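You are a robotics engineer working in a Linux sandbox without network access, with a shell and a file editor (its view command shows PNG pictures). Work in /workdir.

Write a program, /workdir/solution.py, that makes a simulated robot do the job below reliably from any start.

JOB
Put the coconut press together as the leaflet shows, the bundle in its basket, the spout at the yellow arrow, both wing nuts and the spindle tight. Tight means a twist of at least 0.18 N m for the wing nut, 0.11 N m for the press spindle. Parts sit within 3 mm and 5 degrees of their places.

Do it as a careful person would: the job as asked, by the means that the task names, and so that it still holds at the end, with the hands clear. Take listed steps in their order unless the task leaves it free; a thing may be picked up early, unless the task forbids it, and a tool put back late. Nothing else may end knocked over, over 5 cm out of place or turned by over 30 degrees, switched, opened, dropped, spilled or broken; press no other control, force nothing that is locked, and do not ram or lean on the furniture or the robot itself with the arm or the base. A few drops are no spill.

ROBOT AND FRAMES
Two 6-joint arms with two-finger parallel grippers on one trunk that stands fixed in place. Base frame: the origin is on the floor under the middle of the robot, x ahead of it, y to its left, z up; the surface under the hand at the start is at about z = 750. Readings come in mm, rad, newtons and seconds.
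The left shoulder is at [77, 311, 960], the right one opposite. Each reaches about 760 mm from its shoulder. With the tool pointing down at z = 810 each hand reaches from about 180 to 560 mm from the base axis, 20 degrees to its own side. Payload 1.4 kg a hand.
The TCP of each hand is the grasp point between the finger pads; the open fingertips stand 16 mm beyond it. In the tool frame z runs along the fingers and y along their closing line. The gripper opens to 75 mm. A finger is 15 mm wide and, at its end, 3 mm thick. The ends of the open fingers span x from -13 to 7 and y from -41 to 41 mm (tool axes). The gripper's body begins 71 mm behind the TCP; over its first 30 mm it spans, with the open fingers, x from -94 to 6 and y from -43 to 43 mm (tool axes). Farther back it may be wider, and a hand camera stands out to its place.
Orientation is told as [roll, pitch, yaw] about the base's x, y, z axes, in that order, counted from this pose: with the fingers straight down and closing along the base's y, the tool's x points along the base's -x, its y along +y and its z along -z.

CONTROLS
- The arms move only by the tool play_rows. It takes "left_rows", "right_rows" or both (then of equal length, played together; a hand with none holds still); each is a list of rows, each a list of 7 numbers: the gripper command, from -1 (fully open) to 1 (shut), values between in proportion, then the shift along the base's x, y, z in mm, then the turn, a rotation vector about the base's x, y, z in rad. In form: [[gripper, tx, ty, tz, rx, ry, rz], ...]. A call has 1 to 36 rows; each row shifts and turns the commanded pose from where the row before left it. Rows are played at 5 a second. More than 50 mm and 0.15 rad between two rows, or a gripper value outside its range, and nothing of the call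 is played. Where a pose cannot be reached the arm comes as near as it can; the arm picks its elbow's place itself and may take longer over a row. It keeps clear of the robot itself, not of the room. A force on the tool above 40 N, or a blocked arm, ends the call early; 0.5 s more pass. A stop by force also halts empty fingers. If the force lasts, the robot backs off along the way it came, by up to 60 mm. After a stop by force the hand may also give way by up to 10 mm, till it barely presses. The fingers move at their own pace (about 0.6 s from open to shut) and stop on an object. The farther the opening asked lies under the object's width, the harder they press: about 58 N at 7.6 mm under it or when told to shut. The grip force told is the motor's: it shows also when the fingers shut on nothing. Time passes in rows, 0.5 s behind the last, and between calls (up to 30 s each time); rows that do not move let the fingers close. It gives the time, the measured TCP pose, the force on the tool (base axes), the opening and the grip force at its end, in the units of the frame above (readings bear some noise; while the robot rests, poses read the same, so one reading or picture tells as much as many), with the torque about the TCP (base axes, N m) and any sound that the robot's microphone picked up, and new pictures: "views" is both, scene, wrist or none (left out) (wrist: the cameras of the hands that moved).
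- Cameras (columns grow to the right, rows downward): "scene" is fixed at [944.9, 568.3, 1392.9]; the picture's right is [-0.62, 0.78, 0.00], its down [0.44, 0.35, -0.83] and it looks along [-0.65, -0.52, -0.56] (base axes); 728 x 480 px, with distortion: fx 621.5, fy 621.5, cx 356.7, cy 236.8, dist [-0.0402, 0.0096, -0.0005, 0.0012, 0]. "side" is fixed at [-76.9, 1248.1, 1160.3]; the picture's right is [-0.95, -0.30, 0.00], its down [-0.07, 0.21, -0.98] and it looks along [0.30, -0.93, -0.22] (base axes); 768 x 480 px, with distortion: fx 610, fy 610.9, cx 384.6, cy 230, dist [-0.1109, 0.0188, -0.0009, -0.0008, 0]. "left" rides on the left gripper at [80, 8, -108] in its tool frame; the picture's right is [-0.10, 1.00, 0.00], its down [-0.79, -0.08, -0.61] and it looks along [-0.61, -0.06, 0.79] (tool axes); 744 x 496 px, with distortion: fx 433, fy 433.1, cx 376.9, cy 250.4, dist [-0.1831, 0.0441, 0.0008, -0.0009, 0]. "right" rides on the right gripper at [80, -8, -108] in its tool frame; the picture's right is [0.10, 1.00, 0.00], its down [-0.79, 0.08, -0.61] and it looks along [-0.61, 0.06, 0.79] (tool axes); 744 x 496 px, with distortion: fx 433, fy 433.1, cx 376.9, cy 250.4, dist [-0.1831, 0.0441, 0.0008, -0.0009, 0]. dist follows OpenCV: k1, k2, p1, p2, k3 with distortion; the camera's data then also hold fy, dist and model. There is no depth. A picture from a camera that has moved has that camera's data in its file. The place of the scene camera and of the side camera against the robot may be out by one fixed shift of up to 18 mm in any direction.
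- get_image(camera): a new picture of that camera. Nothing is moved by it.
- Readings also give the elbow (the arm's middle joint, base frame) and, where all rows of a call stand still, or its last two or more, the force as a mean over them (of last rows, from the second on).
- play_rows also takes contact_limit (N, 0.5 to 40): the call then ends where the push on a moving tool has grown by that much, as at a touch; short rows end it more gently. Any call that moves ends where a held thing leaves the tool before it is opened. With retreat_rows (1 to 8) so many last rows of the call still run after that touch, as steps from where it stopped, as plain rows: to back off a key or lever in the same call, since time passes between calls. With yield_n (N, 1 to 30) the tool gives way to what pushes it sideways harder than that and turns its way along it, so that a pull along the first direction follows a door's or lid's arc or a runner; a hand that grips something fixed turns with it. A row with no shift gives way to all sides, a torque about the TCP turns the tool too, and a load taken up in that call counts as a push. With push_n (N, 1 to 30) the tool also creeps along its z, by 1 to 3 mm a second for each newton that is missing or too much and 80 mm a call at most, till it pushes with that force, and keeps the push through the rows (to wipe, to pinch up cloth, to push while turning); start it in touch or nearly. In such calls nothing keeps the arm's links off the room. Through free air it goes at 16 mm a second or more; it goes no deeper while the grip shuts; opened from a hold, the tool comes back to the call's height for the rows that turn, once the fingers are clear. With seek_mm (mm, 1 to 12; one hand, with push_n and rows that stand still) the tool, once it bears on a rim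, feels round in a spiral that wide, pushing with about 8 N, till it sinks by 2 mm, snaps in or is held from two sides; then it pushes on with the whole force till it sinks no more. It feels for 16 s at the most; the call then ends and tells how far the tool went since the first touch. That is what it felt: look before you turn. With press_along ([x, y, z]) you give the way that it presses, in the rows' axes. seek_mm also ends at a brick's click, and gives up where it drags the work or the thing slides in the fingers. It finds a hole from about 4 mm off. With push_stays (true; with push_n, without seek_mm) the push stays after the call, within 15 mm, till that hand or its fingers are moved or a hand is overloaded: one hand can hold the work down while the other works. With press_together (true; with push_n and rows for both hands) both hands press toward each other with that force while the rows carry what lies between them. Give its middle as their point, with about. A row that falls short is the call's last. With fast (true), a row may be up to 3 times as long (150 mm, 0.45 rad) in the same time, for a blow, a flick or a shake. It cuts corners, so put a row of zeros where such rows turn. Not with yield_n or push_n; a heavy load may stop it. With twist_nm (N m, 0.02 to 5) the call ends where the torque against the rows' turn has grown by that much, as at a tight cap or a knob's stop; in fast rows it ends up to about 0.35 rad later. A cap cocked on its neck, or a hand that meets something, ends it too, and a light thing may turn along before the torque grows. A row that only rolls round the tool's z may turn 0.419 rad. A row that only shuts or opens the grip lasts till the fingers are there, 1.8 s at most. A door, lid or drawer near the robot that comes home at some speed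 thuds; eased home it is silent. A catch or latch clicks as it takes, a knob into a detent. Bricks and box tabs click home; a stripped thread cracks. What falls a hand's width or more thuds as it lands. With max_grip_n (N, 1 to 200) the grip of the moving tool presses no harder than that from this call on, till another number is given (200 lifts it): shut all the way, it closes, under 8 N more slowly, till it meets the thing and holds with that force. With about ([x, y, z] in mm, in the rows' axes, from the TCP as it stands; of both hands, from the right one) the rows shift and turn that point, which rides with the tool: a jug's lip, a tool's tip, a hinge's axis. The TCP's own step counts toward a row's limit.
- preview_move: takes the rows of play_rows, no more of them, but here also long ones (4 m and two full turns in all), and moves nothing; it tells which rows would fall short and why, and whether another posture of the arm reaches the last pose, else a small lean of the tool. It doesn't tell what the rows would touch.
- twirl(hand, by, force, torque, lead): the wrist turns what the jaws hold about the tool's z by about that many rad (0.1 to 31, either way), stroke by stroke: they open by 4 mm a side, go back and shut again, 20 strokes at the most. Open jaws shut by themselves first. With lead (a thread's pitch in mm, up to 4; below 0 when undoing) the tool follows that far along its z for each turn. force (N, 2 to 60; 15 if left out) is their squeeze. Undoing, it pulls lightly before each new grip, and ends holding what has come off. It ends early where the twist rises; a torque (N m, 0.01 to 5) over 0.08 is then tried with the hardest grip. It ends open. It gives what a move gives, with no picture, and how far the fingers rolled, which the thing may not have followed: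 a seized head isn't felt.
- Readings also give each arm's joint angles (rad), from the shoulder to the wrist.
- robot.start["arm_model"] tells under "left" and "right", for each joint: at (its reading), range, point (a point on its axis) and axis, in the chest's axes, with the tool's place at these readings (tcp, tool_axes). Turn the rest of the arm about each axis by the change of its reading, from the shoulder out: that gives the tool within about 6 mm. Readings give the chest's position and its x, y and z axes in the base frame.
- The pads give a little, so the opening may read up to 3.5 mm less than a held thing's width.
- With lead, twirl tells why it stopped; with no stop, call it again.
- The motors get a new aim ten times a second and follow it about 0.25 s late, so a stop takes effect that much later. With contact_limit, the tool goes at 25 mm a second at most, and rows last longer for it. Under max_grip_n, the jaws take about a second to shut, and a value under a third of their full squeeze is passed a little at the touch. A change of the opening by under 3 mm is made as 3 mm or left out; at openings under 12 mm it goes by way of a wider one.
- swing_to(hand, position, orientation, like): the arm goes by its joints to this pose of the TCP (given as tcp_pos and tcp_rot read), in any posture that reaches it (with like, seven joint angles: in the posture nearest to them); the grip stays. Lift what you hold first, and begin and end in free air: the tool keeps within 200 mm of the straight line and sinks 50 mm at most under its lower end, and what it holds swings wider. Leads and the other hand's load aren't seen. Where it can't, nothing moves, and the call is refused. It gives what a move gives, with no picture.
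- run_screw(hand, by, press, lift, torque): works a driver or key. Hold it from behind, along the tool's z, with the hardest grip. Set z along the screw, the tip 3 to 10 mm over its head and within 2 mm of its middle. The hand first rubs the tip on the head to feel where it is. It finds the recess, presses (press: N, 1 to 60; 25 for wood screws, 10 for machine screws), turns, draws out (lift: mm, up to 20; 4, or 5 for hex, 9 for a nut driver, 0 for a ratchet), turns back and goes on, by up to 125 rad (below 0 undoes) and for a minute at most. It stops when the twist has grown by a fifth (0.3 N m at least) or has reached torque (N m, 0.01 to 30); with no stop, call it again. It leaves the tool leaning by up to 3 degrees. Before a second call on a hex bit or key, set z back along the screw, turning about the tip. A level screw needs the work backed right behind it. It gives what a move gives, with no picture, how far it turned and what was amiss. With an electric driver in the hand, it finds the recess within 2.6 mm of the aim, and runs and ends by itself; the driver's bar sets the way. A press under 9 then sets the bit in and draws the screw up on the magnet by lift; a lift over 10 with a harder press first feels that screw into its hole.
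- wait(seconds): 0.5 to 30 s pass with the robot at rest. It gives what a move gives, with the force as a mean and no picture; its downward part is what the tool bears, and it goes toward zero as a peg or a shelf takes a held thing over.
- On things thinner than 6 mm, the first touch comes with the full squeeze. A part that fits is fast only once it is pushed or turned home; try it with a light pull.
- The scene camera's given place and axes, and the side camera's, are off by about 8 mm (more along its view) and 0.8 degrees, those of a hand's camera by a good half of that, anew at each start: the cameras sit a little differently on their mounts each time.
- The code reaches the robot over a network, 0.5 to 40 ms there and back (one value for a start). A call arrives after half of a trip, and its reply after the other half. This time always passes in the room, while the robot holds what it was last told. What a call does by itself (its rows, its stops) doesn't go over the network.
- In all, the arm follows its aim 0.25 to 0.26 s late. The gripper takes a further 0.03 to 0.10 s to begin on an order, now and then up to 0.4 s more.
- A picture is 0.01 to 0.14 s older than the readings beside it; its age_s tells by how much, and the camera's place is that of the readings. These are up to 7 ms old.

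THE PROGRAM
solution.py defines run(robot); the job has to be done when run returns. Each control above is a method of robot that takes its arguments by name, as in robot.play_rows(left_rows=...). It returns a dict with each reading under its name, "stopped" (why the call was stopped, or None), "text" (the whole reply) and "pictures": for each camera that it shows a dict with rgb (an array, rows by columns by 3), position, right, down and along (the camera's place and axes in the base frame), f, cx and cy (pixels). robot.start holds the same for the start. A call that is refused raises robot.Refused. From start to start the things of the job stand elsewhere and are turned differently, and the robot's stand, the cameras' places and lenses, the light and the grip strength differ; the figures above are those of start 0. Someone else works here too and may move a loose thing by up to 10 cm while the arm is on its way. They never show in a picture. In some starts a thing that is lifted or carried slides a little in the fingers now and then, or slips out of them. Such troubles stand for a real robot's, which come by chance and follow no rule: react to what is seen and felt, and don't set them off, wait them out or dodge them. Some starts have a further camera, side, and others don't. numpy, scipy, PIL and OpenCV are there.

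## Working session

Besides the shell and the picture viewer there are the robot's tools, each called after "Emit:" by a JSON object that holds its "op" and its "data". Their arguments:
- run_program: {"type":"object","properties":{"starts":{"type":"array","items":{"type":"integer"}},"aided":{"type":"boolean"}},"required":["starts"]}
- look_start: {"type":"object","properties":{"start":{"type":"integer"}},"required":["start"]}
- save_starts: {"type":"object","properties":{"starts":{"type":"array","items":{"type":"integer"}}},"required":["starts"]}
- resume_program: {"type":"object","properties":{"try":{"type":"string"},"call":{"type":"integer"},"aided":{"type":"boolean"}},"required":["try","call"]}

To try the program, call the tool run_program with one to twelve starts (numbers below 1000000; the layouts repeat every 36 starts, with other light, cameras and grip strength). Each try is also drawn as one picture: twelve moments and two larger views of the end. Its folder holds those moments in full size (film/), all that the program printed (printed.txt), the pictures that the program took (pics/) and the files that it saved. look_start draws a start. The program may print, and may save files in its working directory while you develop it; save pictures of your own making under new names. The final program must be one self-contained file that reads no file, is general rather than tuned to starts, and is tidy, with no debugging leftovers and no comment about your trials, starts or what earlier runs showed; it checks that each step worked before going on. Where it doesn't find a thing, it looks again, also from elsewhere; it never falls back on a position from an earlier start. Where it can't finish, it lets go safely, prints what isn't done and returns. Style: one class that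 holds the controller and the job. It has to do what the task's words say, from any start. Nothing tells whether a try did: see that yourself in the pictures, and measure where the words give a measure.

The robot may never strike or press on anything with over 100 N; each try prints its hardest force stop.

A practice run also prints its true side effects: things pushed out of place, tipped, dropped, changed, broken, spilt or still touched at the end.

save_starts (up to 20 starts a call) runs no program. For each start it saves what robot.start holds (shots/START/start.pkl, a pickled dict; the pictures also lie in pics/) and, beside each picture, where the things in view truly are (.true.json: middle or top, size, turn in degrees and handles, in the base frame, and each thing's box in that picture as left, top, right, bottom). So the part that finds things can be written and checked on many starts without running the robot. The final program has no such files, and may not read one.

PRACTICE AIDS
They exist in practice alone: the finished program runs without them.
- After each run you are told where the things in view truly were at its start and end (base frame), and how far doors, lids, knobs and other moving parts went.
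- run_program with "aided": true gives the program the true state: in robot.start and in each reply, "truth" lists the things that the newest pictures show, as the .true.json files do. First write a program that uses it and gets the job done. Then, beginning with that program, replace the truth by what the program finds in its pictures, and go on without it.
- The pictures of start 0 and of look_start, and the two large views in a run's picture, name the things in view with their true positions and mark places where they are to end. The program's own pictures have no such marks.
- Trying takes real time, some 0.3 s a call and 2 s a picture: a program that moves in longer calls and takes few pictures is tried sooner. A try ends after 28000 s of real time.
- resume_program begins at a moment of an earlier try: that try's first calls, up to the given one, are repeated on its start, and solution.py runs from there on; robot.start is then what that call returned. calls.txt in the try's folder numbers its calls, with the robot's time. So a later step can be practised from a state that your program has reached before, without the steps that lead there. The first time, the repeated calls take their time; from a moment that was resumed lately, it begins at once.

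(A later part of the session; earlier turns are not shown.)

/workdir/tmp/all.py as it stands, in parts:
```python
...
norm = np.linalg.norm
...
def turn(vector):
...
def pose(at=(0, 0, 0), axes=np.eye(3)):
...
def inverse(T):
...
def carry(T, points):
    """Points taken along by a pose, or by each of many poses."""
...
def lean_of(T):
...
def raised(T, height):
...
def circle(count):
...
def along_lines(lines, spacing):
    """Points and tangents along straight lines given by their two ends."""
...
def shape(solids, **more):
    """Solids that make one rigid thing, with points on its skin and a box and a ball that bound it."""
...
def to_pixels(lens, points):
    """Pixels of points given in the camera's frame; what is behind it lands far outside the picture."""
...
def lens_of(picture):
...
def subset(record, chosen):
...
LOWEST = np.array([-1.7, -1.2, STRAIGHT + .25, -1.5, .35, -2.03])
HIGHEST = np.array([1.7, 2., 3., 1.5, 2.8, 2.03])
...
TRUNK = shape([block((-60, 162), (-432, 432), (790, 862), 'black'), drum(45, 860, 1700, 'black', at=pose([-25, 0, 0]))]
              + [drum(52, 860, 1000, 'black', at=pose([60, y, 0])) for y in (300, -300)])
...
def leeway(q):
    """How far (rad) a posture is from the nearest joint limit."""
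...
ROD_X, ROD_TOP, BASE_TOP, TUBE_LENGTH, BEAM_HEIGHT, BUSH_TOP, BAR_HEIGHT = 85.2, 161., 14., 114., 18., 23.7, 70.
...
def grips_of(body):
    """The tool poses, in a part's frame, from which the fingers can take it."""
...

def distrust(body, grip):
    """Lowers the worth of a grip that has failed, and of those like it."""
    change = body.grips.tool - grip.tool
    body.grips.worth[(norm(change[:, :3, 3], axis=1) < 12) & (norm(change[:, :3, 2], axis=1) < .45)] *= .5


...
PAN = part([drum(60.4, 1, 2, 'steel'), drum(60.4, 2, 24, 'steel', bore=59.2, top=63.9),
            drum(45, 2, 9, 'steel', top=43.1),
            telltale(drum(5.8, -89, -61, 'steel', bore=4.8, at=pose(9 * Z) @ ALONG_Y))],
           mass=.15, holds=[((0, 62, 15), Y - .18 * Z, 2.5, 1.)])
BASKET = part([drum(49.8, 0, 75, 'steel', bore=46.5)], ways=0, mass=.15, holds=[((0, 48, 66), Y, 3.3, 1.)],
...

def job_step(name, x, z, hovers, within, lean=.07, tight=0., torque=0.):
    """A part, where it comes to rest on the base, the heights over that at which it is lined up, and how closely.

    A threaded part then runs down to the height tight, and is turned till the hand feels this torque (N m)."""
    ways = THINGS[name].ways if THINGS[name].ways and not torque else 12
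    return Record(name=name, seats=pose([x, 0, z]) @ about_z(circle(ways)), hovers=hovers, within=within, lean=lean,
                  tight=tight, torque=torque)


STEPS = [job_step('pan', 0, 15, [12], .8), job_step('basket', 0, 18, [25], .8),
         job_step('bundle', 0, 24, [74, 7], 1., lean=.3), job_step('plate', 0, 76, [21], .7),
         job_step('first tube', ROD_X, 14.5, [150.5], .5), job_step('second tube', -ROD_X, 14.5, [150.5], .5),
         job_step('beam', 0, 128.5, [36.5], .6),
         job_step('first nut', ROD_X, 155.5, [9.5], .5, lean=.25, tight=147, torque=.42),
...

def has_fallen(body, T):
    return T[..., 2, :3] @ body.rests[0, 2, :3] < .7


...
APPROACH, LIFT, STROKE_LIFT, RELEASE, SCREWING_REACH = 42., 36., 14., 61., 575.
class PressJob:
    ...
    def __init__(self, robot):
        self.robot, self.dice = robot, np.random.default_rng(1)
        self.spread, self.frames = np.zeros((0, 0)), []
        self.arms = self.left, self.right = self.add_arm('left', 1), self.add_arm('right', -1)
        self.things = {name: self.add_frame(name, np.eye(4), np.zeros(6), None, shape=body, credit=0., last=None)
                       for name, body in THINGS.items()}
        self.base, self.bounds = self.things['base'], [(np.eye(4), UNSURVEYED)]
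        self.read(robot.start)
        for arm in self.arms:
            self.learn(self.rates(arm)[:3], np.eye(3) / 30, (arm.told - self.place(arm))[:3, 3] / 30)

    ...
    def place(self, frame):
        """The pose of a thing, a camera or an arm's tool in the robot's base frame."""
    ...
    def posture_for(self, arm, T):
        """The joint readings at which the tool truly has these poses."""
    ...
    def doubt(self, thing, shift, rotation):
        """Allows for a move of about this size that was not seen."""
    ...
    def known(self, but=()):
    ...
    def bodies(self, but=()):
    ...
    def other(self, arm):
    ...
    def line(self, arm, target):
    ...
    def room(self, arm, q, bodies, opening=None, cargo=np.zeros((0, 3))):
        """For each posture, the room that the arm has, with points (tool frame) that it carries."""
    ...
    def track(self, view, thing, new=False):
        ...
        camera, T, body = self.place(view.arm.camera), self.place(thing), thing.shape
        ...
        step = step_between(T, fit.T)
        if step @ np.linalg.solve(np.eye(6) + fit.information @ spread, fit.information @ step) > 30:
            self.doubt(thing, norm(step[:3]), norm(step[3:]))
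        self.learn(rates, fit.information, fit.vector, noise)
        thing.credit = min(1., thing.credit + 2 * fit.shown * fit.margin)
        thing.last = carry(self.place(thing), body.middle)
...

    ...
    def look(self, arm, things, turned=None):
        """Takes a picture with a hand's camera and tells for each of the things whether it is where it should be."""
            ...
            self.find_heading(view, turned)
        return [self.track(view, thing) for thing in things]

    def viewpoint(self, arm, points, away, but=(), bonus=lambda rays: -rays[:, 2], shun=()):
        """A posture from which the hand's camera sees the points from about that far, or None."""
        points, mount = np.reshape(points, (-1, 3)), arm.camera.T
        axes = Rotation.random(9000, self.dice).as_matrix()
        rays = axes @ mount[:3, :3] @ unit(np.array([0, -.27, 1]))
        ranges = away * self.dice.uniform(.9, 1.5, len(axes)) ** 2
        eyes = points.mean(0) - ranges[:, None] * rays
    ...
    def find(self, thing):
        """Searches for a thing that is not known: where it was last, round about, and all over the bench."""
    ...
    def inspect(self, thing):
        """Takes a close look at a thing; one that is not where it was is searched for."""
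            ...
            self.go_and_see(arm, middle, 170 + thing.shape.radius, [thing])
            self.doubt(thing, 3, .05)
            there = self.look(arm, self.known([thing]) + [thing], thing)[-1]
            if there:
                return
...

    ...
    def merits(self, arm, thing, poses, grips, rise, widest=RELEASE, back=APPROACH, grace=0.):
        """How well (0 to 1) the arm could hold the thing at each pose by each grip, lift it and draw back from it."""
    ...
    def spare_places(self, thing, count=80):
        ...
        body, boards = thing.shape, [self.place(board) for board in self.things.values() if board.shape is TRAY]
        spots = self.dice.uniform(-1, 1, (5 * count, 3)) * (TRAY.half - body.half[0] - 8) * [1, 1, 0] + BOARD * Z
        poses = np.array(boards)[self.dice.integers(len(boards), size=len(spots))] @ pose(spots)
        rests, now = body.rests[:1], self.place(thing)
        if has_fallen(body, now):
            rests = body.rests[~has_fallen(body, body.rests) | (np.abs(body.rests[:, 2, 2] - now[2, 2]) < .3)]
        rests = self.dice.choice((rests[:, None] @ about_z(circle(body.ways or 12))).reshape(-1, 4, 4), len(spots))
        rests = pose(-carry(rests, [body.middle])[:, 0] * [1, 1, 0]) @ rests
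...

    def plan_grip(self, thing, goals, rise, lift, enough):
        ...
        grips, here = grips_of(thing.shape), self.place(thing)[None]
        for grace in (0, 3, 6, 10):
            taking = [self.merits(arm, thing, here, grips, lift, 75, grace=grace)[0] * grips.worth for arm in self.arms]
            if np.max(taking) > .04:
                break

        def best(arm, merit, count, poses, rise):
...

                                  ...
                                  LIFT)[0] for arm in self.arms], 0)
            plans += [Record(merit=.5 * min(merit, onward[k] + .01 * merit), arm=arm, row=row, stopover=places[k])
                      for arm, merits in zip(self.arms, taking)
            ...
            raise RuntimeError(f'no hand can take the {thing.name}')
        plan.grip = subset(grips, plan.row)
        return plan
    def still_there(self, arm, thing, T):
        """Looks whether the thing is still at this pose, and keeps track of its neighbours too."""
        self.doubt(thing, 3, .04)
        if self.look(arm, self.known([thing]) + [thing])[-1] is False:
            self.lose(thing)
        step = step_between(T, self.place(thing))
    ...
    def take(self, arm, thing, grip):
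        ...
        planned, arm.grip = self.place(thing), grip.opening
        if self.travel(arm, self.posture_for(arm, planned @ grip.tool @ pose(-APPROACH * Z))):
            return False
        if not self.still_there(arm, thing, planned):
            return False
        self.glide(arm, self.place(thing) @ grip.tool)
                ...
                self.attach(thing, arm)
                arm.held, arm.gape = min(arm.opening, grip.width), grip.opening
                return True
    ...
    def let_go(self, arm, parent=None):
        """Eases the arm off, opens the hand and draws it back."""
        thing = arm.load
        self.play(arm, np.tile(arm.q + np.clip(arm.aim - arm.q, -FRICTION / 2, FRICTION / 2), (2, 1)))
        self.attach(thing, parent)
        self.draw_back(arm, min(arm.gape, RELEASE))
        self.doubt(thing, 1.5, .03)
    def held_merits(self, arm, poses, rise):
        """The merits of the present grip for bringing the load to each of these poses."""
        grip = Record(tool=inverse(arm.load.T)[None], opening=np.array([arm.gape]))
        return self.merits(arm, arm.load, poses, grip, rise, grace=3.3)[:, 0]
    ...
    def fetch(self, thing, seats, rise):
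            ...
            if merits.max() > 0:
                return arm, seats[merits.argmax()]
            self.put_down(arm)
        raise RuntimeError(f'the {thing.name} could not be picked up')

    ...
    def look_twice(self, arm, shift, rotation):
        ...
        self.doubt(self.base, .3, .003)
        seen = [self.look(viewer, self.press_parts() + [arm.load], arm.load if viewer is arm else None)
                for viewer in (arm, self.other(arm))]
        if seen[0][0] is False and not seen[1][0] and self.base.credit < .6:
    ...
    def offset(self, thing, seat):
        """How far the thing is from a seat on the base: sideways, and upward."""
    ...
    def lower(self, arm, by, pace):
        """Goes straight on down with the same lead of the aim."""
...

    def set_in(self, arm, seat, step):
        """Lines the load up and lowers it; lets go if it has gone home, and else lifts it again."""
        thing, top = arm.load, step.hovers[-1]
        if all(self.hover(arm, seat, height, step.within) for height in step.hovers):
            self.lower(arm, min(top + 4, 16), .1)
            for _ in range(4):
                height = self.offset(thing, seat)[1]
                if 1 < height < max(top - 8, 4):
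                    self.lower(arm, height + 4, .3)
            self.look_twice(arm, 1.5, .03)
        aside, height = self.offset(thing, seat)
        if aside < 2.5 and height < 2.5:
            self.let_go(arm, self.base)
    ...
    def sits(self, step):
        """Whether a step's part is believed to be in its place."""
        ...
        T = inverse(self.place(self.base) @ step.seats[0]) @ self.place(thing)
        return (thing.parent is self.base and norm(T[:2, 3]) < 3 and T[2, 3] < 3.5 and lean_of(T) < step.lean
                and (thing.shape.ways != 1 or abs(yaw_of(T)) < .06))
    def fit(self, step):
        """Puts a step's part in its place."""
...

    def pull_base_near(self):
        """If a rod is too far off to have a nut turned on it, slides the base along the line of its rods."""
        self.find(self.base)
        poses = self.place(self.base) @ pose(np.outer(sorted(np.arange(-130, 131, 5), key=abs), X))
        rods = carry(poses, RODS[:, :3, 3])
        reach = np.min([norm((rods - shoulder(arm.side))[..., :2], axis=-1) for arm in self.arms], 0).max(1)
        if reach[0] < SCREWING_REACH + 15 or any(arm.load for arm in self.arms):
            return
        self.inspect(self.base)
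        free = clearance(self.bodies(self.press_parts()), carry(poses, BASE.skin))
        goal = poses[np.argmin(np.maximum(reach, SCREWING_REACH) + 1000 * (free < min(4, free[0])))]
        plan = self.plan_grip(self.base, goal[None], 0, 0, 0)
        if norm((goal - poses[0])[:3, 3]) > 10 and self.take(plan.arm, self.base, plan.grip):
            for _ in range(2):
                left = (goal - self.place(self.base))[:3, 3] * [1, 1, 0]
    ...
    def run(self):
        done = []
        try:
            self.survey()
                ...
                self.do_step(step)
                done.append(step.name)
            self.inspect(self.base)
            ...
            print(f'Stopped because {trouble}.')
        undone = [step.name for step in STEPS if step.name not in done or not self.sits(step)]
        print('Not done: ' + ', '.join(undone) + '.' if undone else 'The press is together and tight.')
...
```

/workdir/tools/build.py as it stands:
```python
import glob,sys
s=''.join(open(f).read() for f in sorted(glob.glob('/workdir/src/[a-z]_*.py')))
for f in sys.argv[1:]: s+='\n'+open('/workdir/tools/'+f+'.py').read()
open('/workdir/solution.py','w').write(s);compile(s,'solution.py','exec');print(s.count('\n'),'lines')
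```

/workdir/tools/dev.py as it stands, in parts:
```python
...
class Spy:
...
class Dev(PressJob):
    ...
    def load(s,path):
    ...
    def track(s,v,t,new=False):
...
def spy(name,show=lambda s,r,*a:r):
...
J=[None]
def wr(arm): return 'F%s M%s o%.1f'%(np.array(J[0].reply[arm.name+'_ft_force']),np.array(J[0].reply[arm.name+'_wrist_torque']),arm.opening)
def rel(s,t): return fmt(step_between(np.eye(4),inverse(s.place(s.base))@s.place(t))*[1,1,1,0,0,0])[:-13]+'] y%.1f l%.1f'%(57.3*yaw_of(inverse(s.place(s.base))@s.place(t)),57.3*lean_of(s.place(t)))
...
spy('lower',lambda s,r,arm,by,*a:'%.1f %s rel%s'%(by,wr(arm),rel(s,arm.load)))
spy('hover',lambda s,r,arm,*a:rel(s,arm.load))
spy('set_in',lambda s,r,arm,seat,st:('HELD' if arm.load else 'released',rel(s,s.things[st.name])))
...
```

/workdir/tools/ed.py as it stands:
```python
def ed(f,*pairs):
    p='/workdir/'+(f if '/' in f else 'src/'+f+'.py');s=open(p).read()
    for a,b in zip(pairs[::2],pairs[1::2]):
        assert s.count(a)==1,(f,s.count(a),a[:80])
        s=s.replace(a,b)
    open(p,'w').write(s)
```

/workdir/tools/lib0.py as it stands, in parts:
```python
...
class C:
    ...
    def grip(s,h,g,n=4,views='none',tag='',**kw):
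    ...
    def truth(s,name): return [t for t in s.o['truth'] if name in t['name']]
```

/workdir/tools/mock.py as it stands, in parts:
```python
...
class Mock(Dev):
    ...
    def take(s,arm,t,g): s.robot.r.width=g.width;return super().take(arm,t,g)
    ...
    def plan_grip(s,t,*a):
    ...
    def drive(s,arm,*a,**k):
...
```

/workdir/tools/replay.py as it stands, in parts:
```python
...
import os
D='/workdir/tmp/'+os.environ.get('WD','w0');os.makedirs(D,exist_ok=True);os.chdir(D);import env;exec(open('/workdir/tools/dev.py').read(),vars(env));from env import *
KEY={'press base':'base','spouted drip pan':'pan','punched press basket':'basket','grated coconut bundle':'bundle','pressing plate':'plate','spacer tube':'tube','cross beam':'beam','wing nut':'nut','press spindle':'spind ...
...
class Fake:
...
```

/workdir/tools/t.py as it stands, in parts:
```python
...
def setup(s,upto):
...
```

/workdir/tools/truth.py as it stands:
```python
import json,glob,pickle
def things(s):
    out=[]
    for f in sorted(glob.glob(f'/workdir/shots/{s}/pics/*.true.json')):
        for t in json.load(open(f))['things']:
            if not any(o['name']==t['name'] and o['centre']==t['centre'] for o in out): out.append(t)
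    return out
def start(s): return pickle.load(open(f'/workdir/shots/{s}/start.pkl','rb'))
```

```bash
cd /workdir/tools; cat > /tmp/p4.py <<'EOF'
import sys; sys.path.insert(0,'/workdir/tools')
from ed import ed
ed('d_parts',
"holds=[((0, 62, 15), Y - .18 * Z, 2.5, 1.)])","holds=[((0, 59.2, 10.5), Y - .2 * Z, 4, 1.), ((0, 59.6, 13.5), Y - .25 * Z, 4, .6)])",
'''def distrust(body, grip):''','''def slanted(grips, angle):
    """The grips with their closing lines askew; a thing so taken lays itself against the pads."""
    return Record(**{**vars(grips), 'tool': grips.tool @ pose(7 * Z, turn(angle * X)) @ pose(-7 * Z)})


def distrust(body, grip):''',
'''def job_step(name, x, z, hovers, within, lean=.07, tight=0., torque=0.):
    """A part, where it comes to rest on the base, the heights over that at which it is lined up, and how closely.

    A threaded''','''def job_step(name, x, z, hovers, within, slack=2.5, lean=.07, tight=0., torque=0.):
    """A part, where it comes to rest on the base, the heights over that at which it is lined up, and how closely.

    In its place it may be seen off by slack (mm) and lean (rad).
    A threaded''',
"""within=within, lean=lean,
                  tight=tight""","""within=within, slack=slack,
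                  lean=lean, tight=tight""",
"""job_step('basket', 0, 18, [25], .8),
         job_step('bundle', 0, 24, [74, 7], 1., lean=.3), job_step('plate', 0, 76, [21], .7),
         job_step('first tube', ROD_X, 14.5, [150.5], .5), job_step('second tube', -ROD_X, 14.5, [150.5], .5),
         job_step('beam', 0, 128.5, [36.5], .6),""","""job_step('basket', 0, 18.7, [24], .8, 3),
         job_step('bundle', 0, 25, [73, 7], 1., 3.5, lean=.3), job_step('plate', 0, 76, [21], .7, 3),
         job_step('first tube', ROD_X, 14.5, [150.5], .5, 4.5), job_step('second tube', -ROD_X, 14.5, [150.5], .5, 4.5),
         job_step('beam', 0, 128.7, [36.3], .6),""")
ed('f_belief',
"""None, shape=body, credit=0., last=None)
                       for name""","""None, shape=body, credit=0., last=None,
                                            done=False) for name""")
ed('h_look',
"""fit.information @ step) > 30:
""","""fit.information @ step) > 30:
            if thing.done or (fit.shown < 1 and not new):
                return None
""",
'''        return [self.track(view, thing) for thing in things]
''','''        return [self.track(view, thing) for thing in things]

    def look_at(self, arm, thing, **options):
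        """Like look, for one thing that may have shifted a little; its neighbours tell where the camera is."""
        self.doubt(thing, 3, .05)
        neighbours = [other for other in self.known([thing]) if other.parent is not thing]
        return self.look(arm, neighbours + [thing], **options)[-1]
''',
"""            self.doubt(thing, 3, .05)
            there = self.look(arm, self.known([thing]) + [thing], thing)[-1]
""","""            there = self.look_at(arm, thing, turned=thing)
""")
ed('e_search',
"""def has_fallen(body, T):
    return T[..., 2, :3] @ body.rests[0, 2, :3] < .7
""",'''def poise(body, T):
    """The cosine of the angle by which a body is tipped from the way it usually rests."""
    return T[..., 2, :3] @ body.rests[0, 2, :3]


def has_fallen(body, T):
    return poise(body, T) < .7
''')
ed('i_grasp',
"""        spots = self.dice.uniform(-1, 1, (5 * count, 3))""","""        rests, now = body.rests[:1], self.place(thing)
        if has_fallen(body, now):
            rests, count = body.rests[poise(body, body.rests) > poise(body, now) - .3], 3 * count
        spots = self.dice.uniform(-1, 1, (5 * count, 3))""",
"""        rests, now = body.rests[:1], self.place(thing)
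        if has_fallen(body, now):
            rests = body.rests[~has_fallen(body, body.rests) | (np.abs(body.rests[:, 2, 2] - now[2, 2]) < .3)]
""","",
"""        for grace in (0, 3, 6, 10):
            taking = [self.merits(arm, thing, here, grips, lift, 75, grace=grace)[0] * grips.worth for arm in self.arms]
            if np.max(taking) > .04:
                break
""","""        taking, slant = np.zeros((2, len(grips.tool))), 0.
        for grace, angle in ((0, 0), *product([2.5], (0, .15, -.15, .3, -.3, .45, -.45))):
            if taking.max() < .05:
                found = grips.worth * [self.merits(arm, thing, here, slanted(grips, angle), lift, 75, grace=grace)[0]
                                       for arm in self.arms]
                taking, slant = (found, angle) if found.max() > taking.max() else (taking, slant)
""",
"""            plans += [Record(merit=.5 * min(merit, onward[k] + .01 * merit), arm=arm""",
"""            hope = .02 * (1.1 + poise(thing.shape, places))
            plans += [Record(merit=.5 * min(merit, onward[k] + hope[k] * merit ** .3), arm=arm""",
"plan.grip = subset(grips, plan.row)","plan.grip = subset(slanted(grips, slant), plan.row)",
'''        """Looks whether the thing is still at this pose, and keeps track of its neighbours too."""
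        self.doubt(thing, 3, .04)
        if self.look(arm, self.known([thing]) + [thing])[-1] is False:
''','''        """Looks whether the thing is still at this pose."""
        if self.look_at(arm, thing) is False:
''',
"""@ pose(-APPROACH * Z))):
            return False
""","""@ pose(-APPROACH * Z))):
            distrust(thing.shape, grip)
            return False
""",
"arm.held, arm.gape = min(arm.opening, grip.width), grip.opening","arm.held, arm.hold = min(arm.opening, grip.width), grip",
"min(arm.gape, RELEASE)","min(arm.hold.opening, RELEASE)",
"np.array([arm.gape])","np.array([arm.hold.opening])",
"""                return arm, seats[merits.argmax()]
""","""                return arm, seats[merits.argmax()]
            distrust(thing.shape, arm.hold)
""")
ed('j_fit',
"""[arm.load], arm.load if viewer is arm else None)
                for viewer in (arm, self.other(arm))]""","""[arm.load], arm.load) for viewer in (arm, self.other(arm))]""",
'''    def set_in(self, arm, seat, step):''','''    def shake(self, arm, seat, height):
        """Eases off a load that has caught at this height over its seat, and jiggles it about the right line."""
        shifts = self.dice.normal(size=(8, 3)) * np.linspace([4, 4, 0], 0, 8) + np.outer(height + np.linspace(3, -4, 8), Z)
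        tools = pose(shifts) @ self.place(self.base) @ seat @ inverse(arm.load.T)
        self.drive(arm, np.clip(self.posture_for(arm, tools), LOWEST, HIGHEST), .15)

    def sink(self, arm, seat, top):
        """Lowers the load from this height; it goes on pressing only if the load has gone in."""
        self.lower(arm, min(top + 4, 16), .1)
        before = np.inf
        for _ in range(6 if top > 20 else 2):
            height = self.offset(arm.load, seat)[1]
            if not 1.3 < height < max(top - 4, 4):
                return
            if height > max(4, .5 * before):
                self.shake(arm, seat, height)
            self.lower(arm, self.offset(arm.load, seat)[1] + 4, .3 if height > 30 else .2)
            before = height

    def set_in(self, arm, seat, step):''',
"""        thing, top = arm.load, step.hovers[-1]
""","""        thing = arm.load
""",
"""            self.lower(arm, min(top + 4, 16), .1)
            for _ in range(4):
                height = self.offset(thing, seat)[1]
                if 1 < height < max(top - 8, 4):
                    self.lower(arm, height + 4, .3)
""","""            self.sink(arm, seat, step.hovers[-1])
""",
"if aside < 2.5 and height < 2.5:","if max(aside, height) < step.slack:",
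"norm(T[:2, 3]) < 3 and T[2, 3] < 3.5 and lean_of(T) < step.lean","max(norm(T[:2, 3]), T[2, 3]) < step.slack + .8 and lean_of(T) < step.lean")
ed('j_fit',"max(top - 4, 4)","max(top - 7, 4)")
ed('l_job',
'''    def pull_base_near(self):
        """If a rod is too far off to have a nut turned on it, slides the base along the line of its rods."""
        self.find(self.base)
''','''    def better_place_for_base(self):
        """Where to slide the base, along the line of its rods, if one is too far off to have a nut turned on it."""
''',
"""        if reach[0] < SCREWING_REACH + 15 or any(arm.load for arm in self.arms):
            return
        self.inspect(self.base)
""","",
"""        plan = self.plan_grip(self.base, goal[None], 0, 0, 0)
        if norm((goal - poses[0])[:3, 3]) > 10 and self.take(plan.arm, self.base, plan.grip):
""","""        return goal if reach[0] > SCREWING_REACH + 15 and norm((goal - poses[0])[:3, 3]) > 28 else None

    def pull_base_near(self):
        self.find(self.base)
        goal = self.better_place_for_base()
        if goal is None or any(arm.load for arm in self.arms):
            return
        plan = self.plan_grip(self.base, goal[None], 0, 0, 0)
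        if self.take(plan.arm, self.base, plan.grip):
""",
"""        done = []
""","",
"done.append(step.name)","self.things[step.name].done = True",
"if step.name not in done or not self.sits(step)]","if not (self.things[step.name].done and self.sits(step))]")
ed('tools/dev.py',"spy('hover',","spy('shake',lambda s,r,arm,*a:'jiggle %s rel%s'%(wr(arm),rel(s,arm.load)));spy('hover',")
ed('tools/si',"l.split('rel')[-1] if ' lower ' in l else l","l.split('rel[')[-1].join(['[','']) if 'rel[' in l else l")
EOF
python3 /tmp/p4.py && python3 build.py dev full; for s in 25 26 28 29 30 31 32 33 34 35 1 10; do cp ../runs/026_start$s/cp_pan.pkl ../tmp/belief$s.pkl; done; (WD=w0 timeout 560 python3 mock.py 1 26 34 30 20 19 2>&1 | cut -c1-300 &  WD=w1 timeout 560 python3 mock.py 32 10 31 23 6 12 2>&1 | cut -c1-300; wait) | grep -v "together" | head -50
```

```text
1883 lines
Stopped because no hand can take the first nut.
Not done: first nut, second nut, spindle.
1 t290 cpu25 pics96  pan:r0.32 bas:l0.97 bun:l0.38 pla:l0.97 tub:r0.89 tub:r0.81 bea:r0.78 [0]
26 t828 cpu51 pics180  pan:l0.22 bas:l0.97 bun:l0.32 pla:l1.00 tub:r0.90 tub:r0.78 bea:r0.72 nut:r0.78 nut:r0.00> nut:r0.11> nut:r0.21 spi:r0.25 [9, 11, 13]
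34 t966 cpu42 pics195  pan:l0.16 bas:l0.97 bun:l0.40 pla:l0.90 tub:r0.47 tub:r0.78 bea:r0.38 nut:r0.24> nut:l0.47 nut:l0.16> nut:l0.23 spi:r0.20 [15, 15, 18]
30 t912 cpu48 pics187  pan:r0.08> pan:l0.43 bas:l0.98 bun:l0.18 pla:l0.90 tub:r0.79 tub:r0.78 bea:r0.18> bea:l0.88 nut:r0.43 nut:r0.15 spi:r0.52 [12, 11, 17]
20 t889 cpu48 pics185  pan:l0.46 bas:l0.97 bun:l0.46 pla:l0.97 tub:r0.78 tub:l0.63 bea:l0.62 nut:r0.43 nut:r0.15> nut:r0.28 spi:r0.09> spi:r0.40 [16, 8, 14]
19 t999 cpu34 pics193  bas:r0.97 pan:l0.18 bas:r0.97 bun:l0.20 pla:l0.78 tub:r0.83 tub:r0.63 bea:r0.70 nut:r0.43 nut:r0.14 spi:r0.29 [11, 28, 16]
Stopped because no hand can take the beam.
Not done: beam, first nut, second nut, spindle.
32 t288 cpu20 pics92  bas:l0.90 pan:l0.23> pan:l0.54 bas:l0.98 bun:l0.36 pla:l0.90 tub:r0.63 tub:r0.89 []
10 t948 cpu40 pics190  pan:l0.45 bas:l0.90 bun:l0.34 pla:l0.90 tub:r0.63 tub:r0.78 bea:r0.67 nut:r0.36 nut:r0.15> nut:r0.29 spi:r0.05> spi:r0.40 [16, 9, 18]
31 t963 cpu37 pics195  bas:r0.97 pan:l0.17> pan:l0.47 bas:r0.98 bun:l0.14 pla:l0.82 tub:r0.63 tub:r0.86 bea:r0.45 nut:r0.19 nut:r0.27 spi:r0.17> spi:l0.40 [21, 8, 16]
23 t973 cpu40 pics195  bas:l0.97 pan:l0.65 bas:l0.97 bun:l0.33 pla:l0.93 tub:r0.78 tub:r0.63 bea:r0.51 nut:l0.30 nut:l0.05> nut:l0.34 spi:r0.09> spi:r0.32 [8, 22, 15]
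6 t864 cpu65 pics186  pan:r0.15> pan:l0.75 bas:r0.97 bun:l0.29> bun:r0.54 pla:l0.78 tub:r0.84 tub:r0.90 bea:r0.27 nut:r0.43 nut:r0.21 spi:r0.01> spi:r0.47 [11, 8, 14]
12 t791 cpu52 pics172  pan:r0.30 bas:l0.97 bun:l0.40 pla:l1.00 tub:r0.90 tub:r0.90 bea:r0.44 nut:r0.46 nut:r0.70 spi:r0.19> spi:r0.38 [8, 9, 14]
```

```bash
cd /workdir/tools; cat > t2.py <<'EOF'
from t import *
g=grips_of(PAN);print(len(g.tool),sorted({(round(float(w),2),round(float(T[2,2]),2),round(float(T[2,0]),2)) for T,w in zip(g.tool,g.worth)}))
for s,step,name in ((1,'first nut','first nut'),(32,'beam','beam')):
    j,st=setup(s,step);t=j.things[name];T=j.place(t)
    print(s,T[:3,3].round(),'z',T[:3,2],'x',T[:3,0],'low %.1f'%carry(T,t.shape.skin)[:,2].min(),'bounds',j.bounds[0][0][:3,3].round())
    arm=j.right
    for sl in (0,.15,-.15,.3,-.3,.45,-.45,.6,-.6):
        g=slanted(grips_of(t.shape),sl)
        tools=T@g.tool;Q=[j.posture_for(arm,x) for x in (tools,tools@pose(-APPROACH*Z),raised(tools,LIFT))];k=np.flatnonzero((leeway(Q[0])>0)&(leeway(Q[1])>0))
        if len(k)==0: continue
        r=np.array([[j.room(arm,q[[i]],j.bodies([t]),g.opening[i])[0] for q in Q] for i in k])
        for i in np.argsort(-r.min(1))[:1]: print('  ',sl,len(k),'room',r[i],'w',g.width[k[i]],'z',tools[k[i]][:3,2],'x',tools[k[i]][:3,0],'lee',np.array([leeway(a[k[i]]) for a in Q]))
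EOF
python3 t2.py | head -50; python3 -c "
import truth
for t in truth.things(32): print(t['name'],t['centre'],t['size'],t['yaw'],t['tilt']) if 'leaf' in t['name'] or 'beam' in t['name'] else 0"
```

```text
542 [(0.48, -0.97, -0.0), (0.48, -0.95, -0.2), (0.48, -0.95, 0.2), (0.48, -0.89, -0.39), (0.48, -0.78, -0.57), (0.48, -0.65, -0.72), (0.8, -0.98, -0.0), (0.8, -0.96, -0.2), (0.8, -0.96, 0.2), (0.8, -0.9, -0.4), (0.8, -0.79, -0.58), (0.8, -0.66, -0.73)]
1 [ 181. -369.  760.] z [ 0.   -0.02  1.  ] x [-0.62 -0.79 -0.02] low 759.6 bounds [331.  -8. 750.]
   0 61 room [-5.45  9.08 -6.49] w 20.0 z [-0.36 -0.44 -0.82] x [-0.5  -0.65  0.57] lee [0.52 0.61 0.52]
   0.15 62 room [-9.46  1.24 -9.74] w 49.5 z [-0.26  0.03 -0.97] x [-0.77  0.6   0.22] lee [0.53 0.62 0.57]
   -0.15 53 room [-1.51 10.19 -5.53] w 20.0 z [-0.37 -0.2  -0.91] x [-0.56 -0.73  0.39] lee [0.49 0.58 0.51]
   0.3 56 room [-3.04 19.4  -7.28] w 49.5 z [-0.63  0.13 -0.77] x [-0.64  0.48  0.6 ] lee [0.51 0.34 0.39]
   -0.3 52 room [-2.42 10.24 -5.06] w 20.0 z [-0.36  0.05 -0.93] x [-0.6  -0.78  0.19] lee [0.51 0.61 0.54]
   0.45 63 room [-4.19 17.59 -6.14] w 49.5 z [-0.56 -0.1  -0.82] x [-0.72  0.55  0.42] lee [0.64 0.46 0.51]
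   -0.45 59 room [-2.82 19.95 -4.38] w 20.0 z [-0.57 -0.   -0.82] x [-0.56 -0.73  0.39] lee [0.65 0.46 0.51]
   0.6 69 room [-4.11 11.68 -2.8 ] w 12.8 z [-0.53  0.64 -0.55] x [-0.77 -0.64 -0.01] lee [0.28 0.11 0.18]
   -0.6 71 room [-3.5  22.09 -3.1 ] w 20.0 z [-0.65  0.1  -0.75] x [-0.56 -0.73  0.39] lee [0.52 0.35 0.4 ]
32 [ 633. -312.  758.] z [0.22 0.01 0.98] x [-0.14  0.99  0.02] low 753.0 bounds [475.  36. 750.]
   0 20 room [-22.94 -18.28  -8.13] w 18 z [ 0.83  0.53 -0.19] x [ 0.52 -0.85 -0.1 ] lee [0.17 0.08 0.24]
   0.15 13 room [-14.64  -4.69   3.89] w 18 z [ 0.71 -0.64 -0.3 ] x [ 0.63  0.77 -0.15] lee [0.26 0.19 0.26]
   -0.15 12 room [-10.72   1.7    7.04] w 18 z [ 0.92  0.14 -0.36] x [ 0.14 -0.99 -0.02] lee [0.38 0.28 0.4 ]
   0.3 13 room [-7.14 -7.69 10.38] w 18 z [ 0.73  0.5  -0.47] x [-0.52  0.85  0.1 ] lee [0.49 0.45 0.49]
   -0.3 13 room [-3.91  4.67 16.56] w 18 z [ 0.87 -0.07 -0.49] x [-0.07 -1.    0.03] lee [0.5  0.52 0.5 ]
   0.45 42 room [ 3.49 26.65 30.  ] w 32 z [ 0.19  0.58 -0.79] x [-0.02 -0.81 -0.59] lee [ 0.05  0.02 -0.09]
   -0.45 44 room [ 4.14 29.35 30.  ] w 32 z [ 0.38 -0.61 -0.69] x [-0.25  0.65 -0.71] lee [0.51 0.49 0.47]
   0.6 57 room [ 1.67 28.6  30.  ] w 32 z [ 0.34  0.68 -0.65] x [-0.07 -0.67 -0.74] lee [0.38 0.37 0.38]
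   -0.6 55 room [ 1.12 28.93 30.  ] w 32 z [ 0.51 -0.54 -0.67] x [-0.25  0.65 -0.71] lee [0.59 0.56 0.59]
cross beam [636.0, -307.0, 769.0] [210.0, 32.0, 24.0] -81.0 13
```

```bash
cd /workdir; ls runs/026_start32/v032*.jpg runs/026_start1/v03[12]*.jpg | xargs -n1 basename | tr '\n' ' '; cd tools; cat > t3.py <<'EOF'
from replay import *
ims=[]
for s,fs in ((1,sorted(glob.glob('/workdir/runs/026_start1/s0*.pkl'))[-9::8]),(32,sorted(glob.glob('/workdir/runs/026_start32/s0*.pkl'))[-1:])):
  j=J[0]=Dev(Spy(Fake(s)))
  for f in fs:
    pic,h=j.load(f);arm=getattr(j,h);im=cv2.imdecode(pic['rgb'],1);C=j.place(arm.camera)
    for T,b in ((np.eye(4),TRUNK),j.bounds[0]):
      for x in to_pixels(lens_of(pic),carry(inverse(C)@T,along_lines(b.solids[0].creases,6)[0])): cv2.circle(im,tuple(x.astype(int)),1,(0,255,0),-1)
    ims.append(im)
ims.append(cv2.resize(cv2.imread('/workdir/shots/1/pics/000_scene.png'),(744,496)))
cv2.imwrite('/workdir/tmp/a.png',np.vstack([np.hstack(ims[:2]),np.hstack(ims[2:4])]))
EOF
python3 t3.py
```

```text
v0310.jpg v0313.jpg v0316.jpg v0319.jpg v0322.jpg v0325.jpg v0328.jpg v0322.jpg v0323.jpg v0326.jpg 
```

```bash
cd /workdir; ls; ls tools src; wc -l src/*.py; ls runs 2>/dev/null | tail -20
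```

```text
pics
runs
shots
solution.py
src
start0
tmp
tools
src:
a_geom.py
b_edges.py
c_hand.py
d_parts.py
e_search.py
f_belief.py
g_move.py
h_look.py
i_grasp.py
j_fit.py
k_screw.py
l_job.py

tools:
G.pkl
V.pkl
V5.pkl
aid.py
ba.pkl
ba.py
basefit.py
build.py
crops.py
dev.py
e1.py
e10.py
e11.py
e2.py
e3.py
e4.py
e5.py
e6.py
e7.py
e8.py
e9.py
ed.py
env.py
fing.py
full.py
kin.py
kinfit.py
lg
lib0.py
mock.py
models.py
mont.py
mount.pkl
rep.py
replay.py
sc
si
sv.py
t.py
t2.py
t3.py
truth.py
vw
  288 src/a_geom.py
  194 src/b_edges.py
  124 src/c_hand.py
  148 src/d_parts.py
  100 src/e_search.py
  152 src/f_belief.py
  128 src/g_move.py
  222 src/h_look.py
  164 src/i_grasp.py
  104 src/j_fit.py
   94 src/k_screw.py
   75 src/l_job.py
 1793 total
024_start19
024_start20
024_start21
024_start22
024_start23
025_start24
025_start25
025_start27
026_start1
026_start10
026_start25
026_start26
026_start28
026_start29
026_start30
026_start31
026_start32
026_start33
026_start34
026_start35
```

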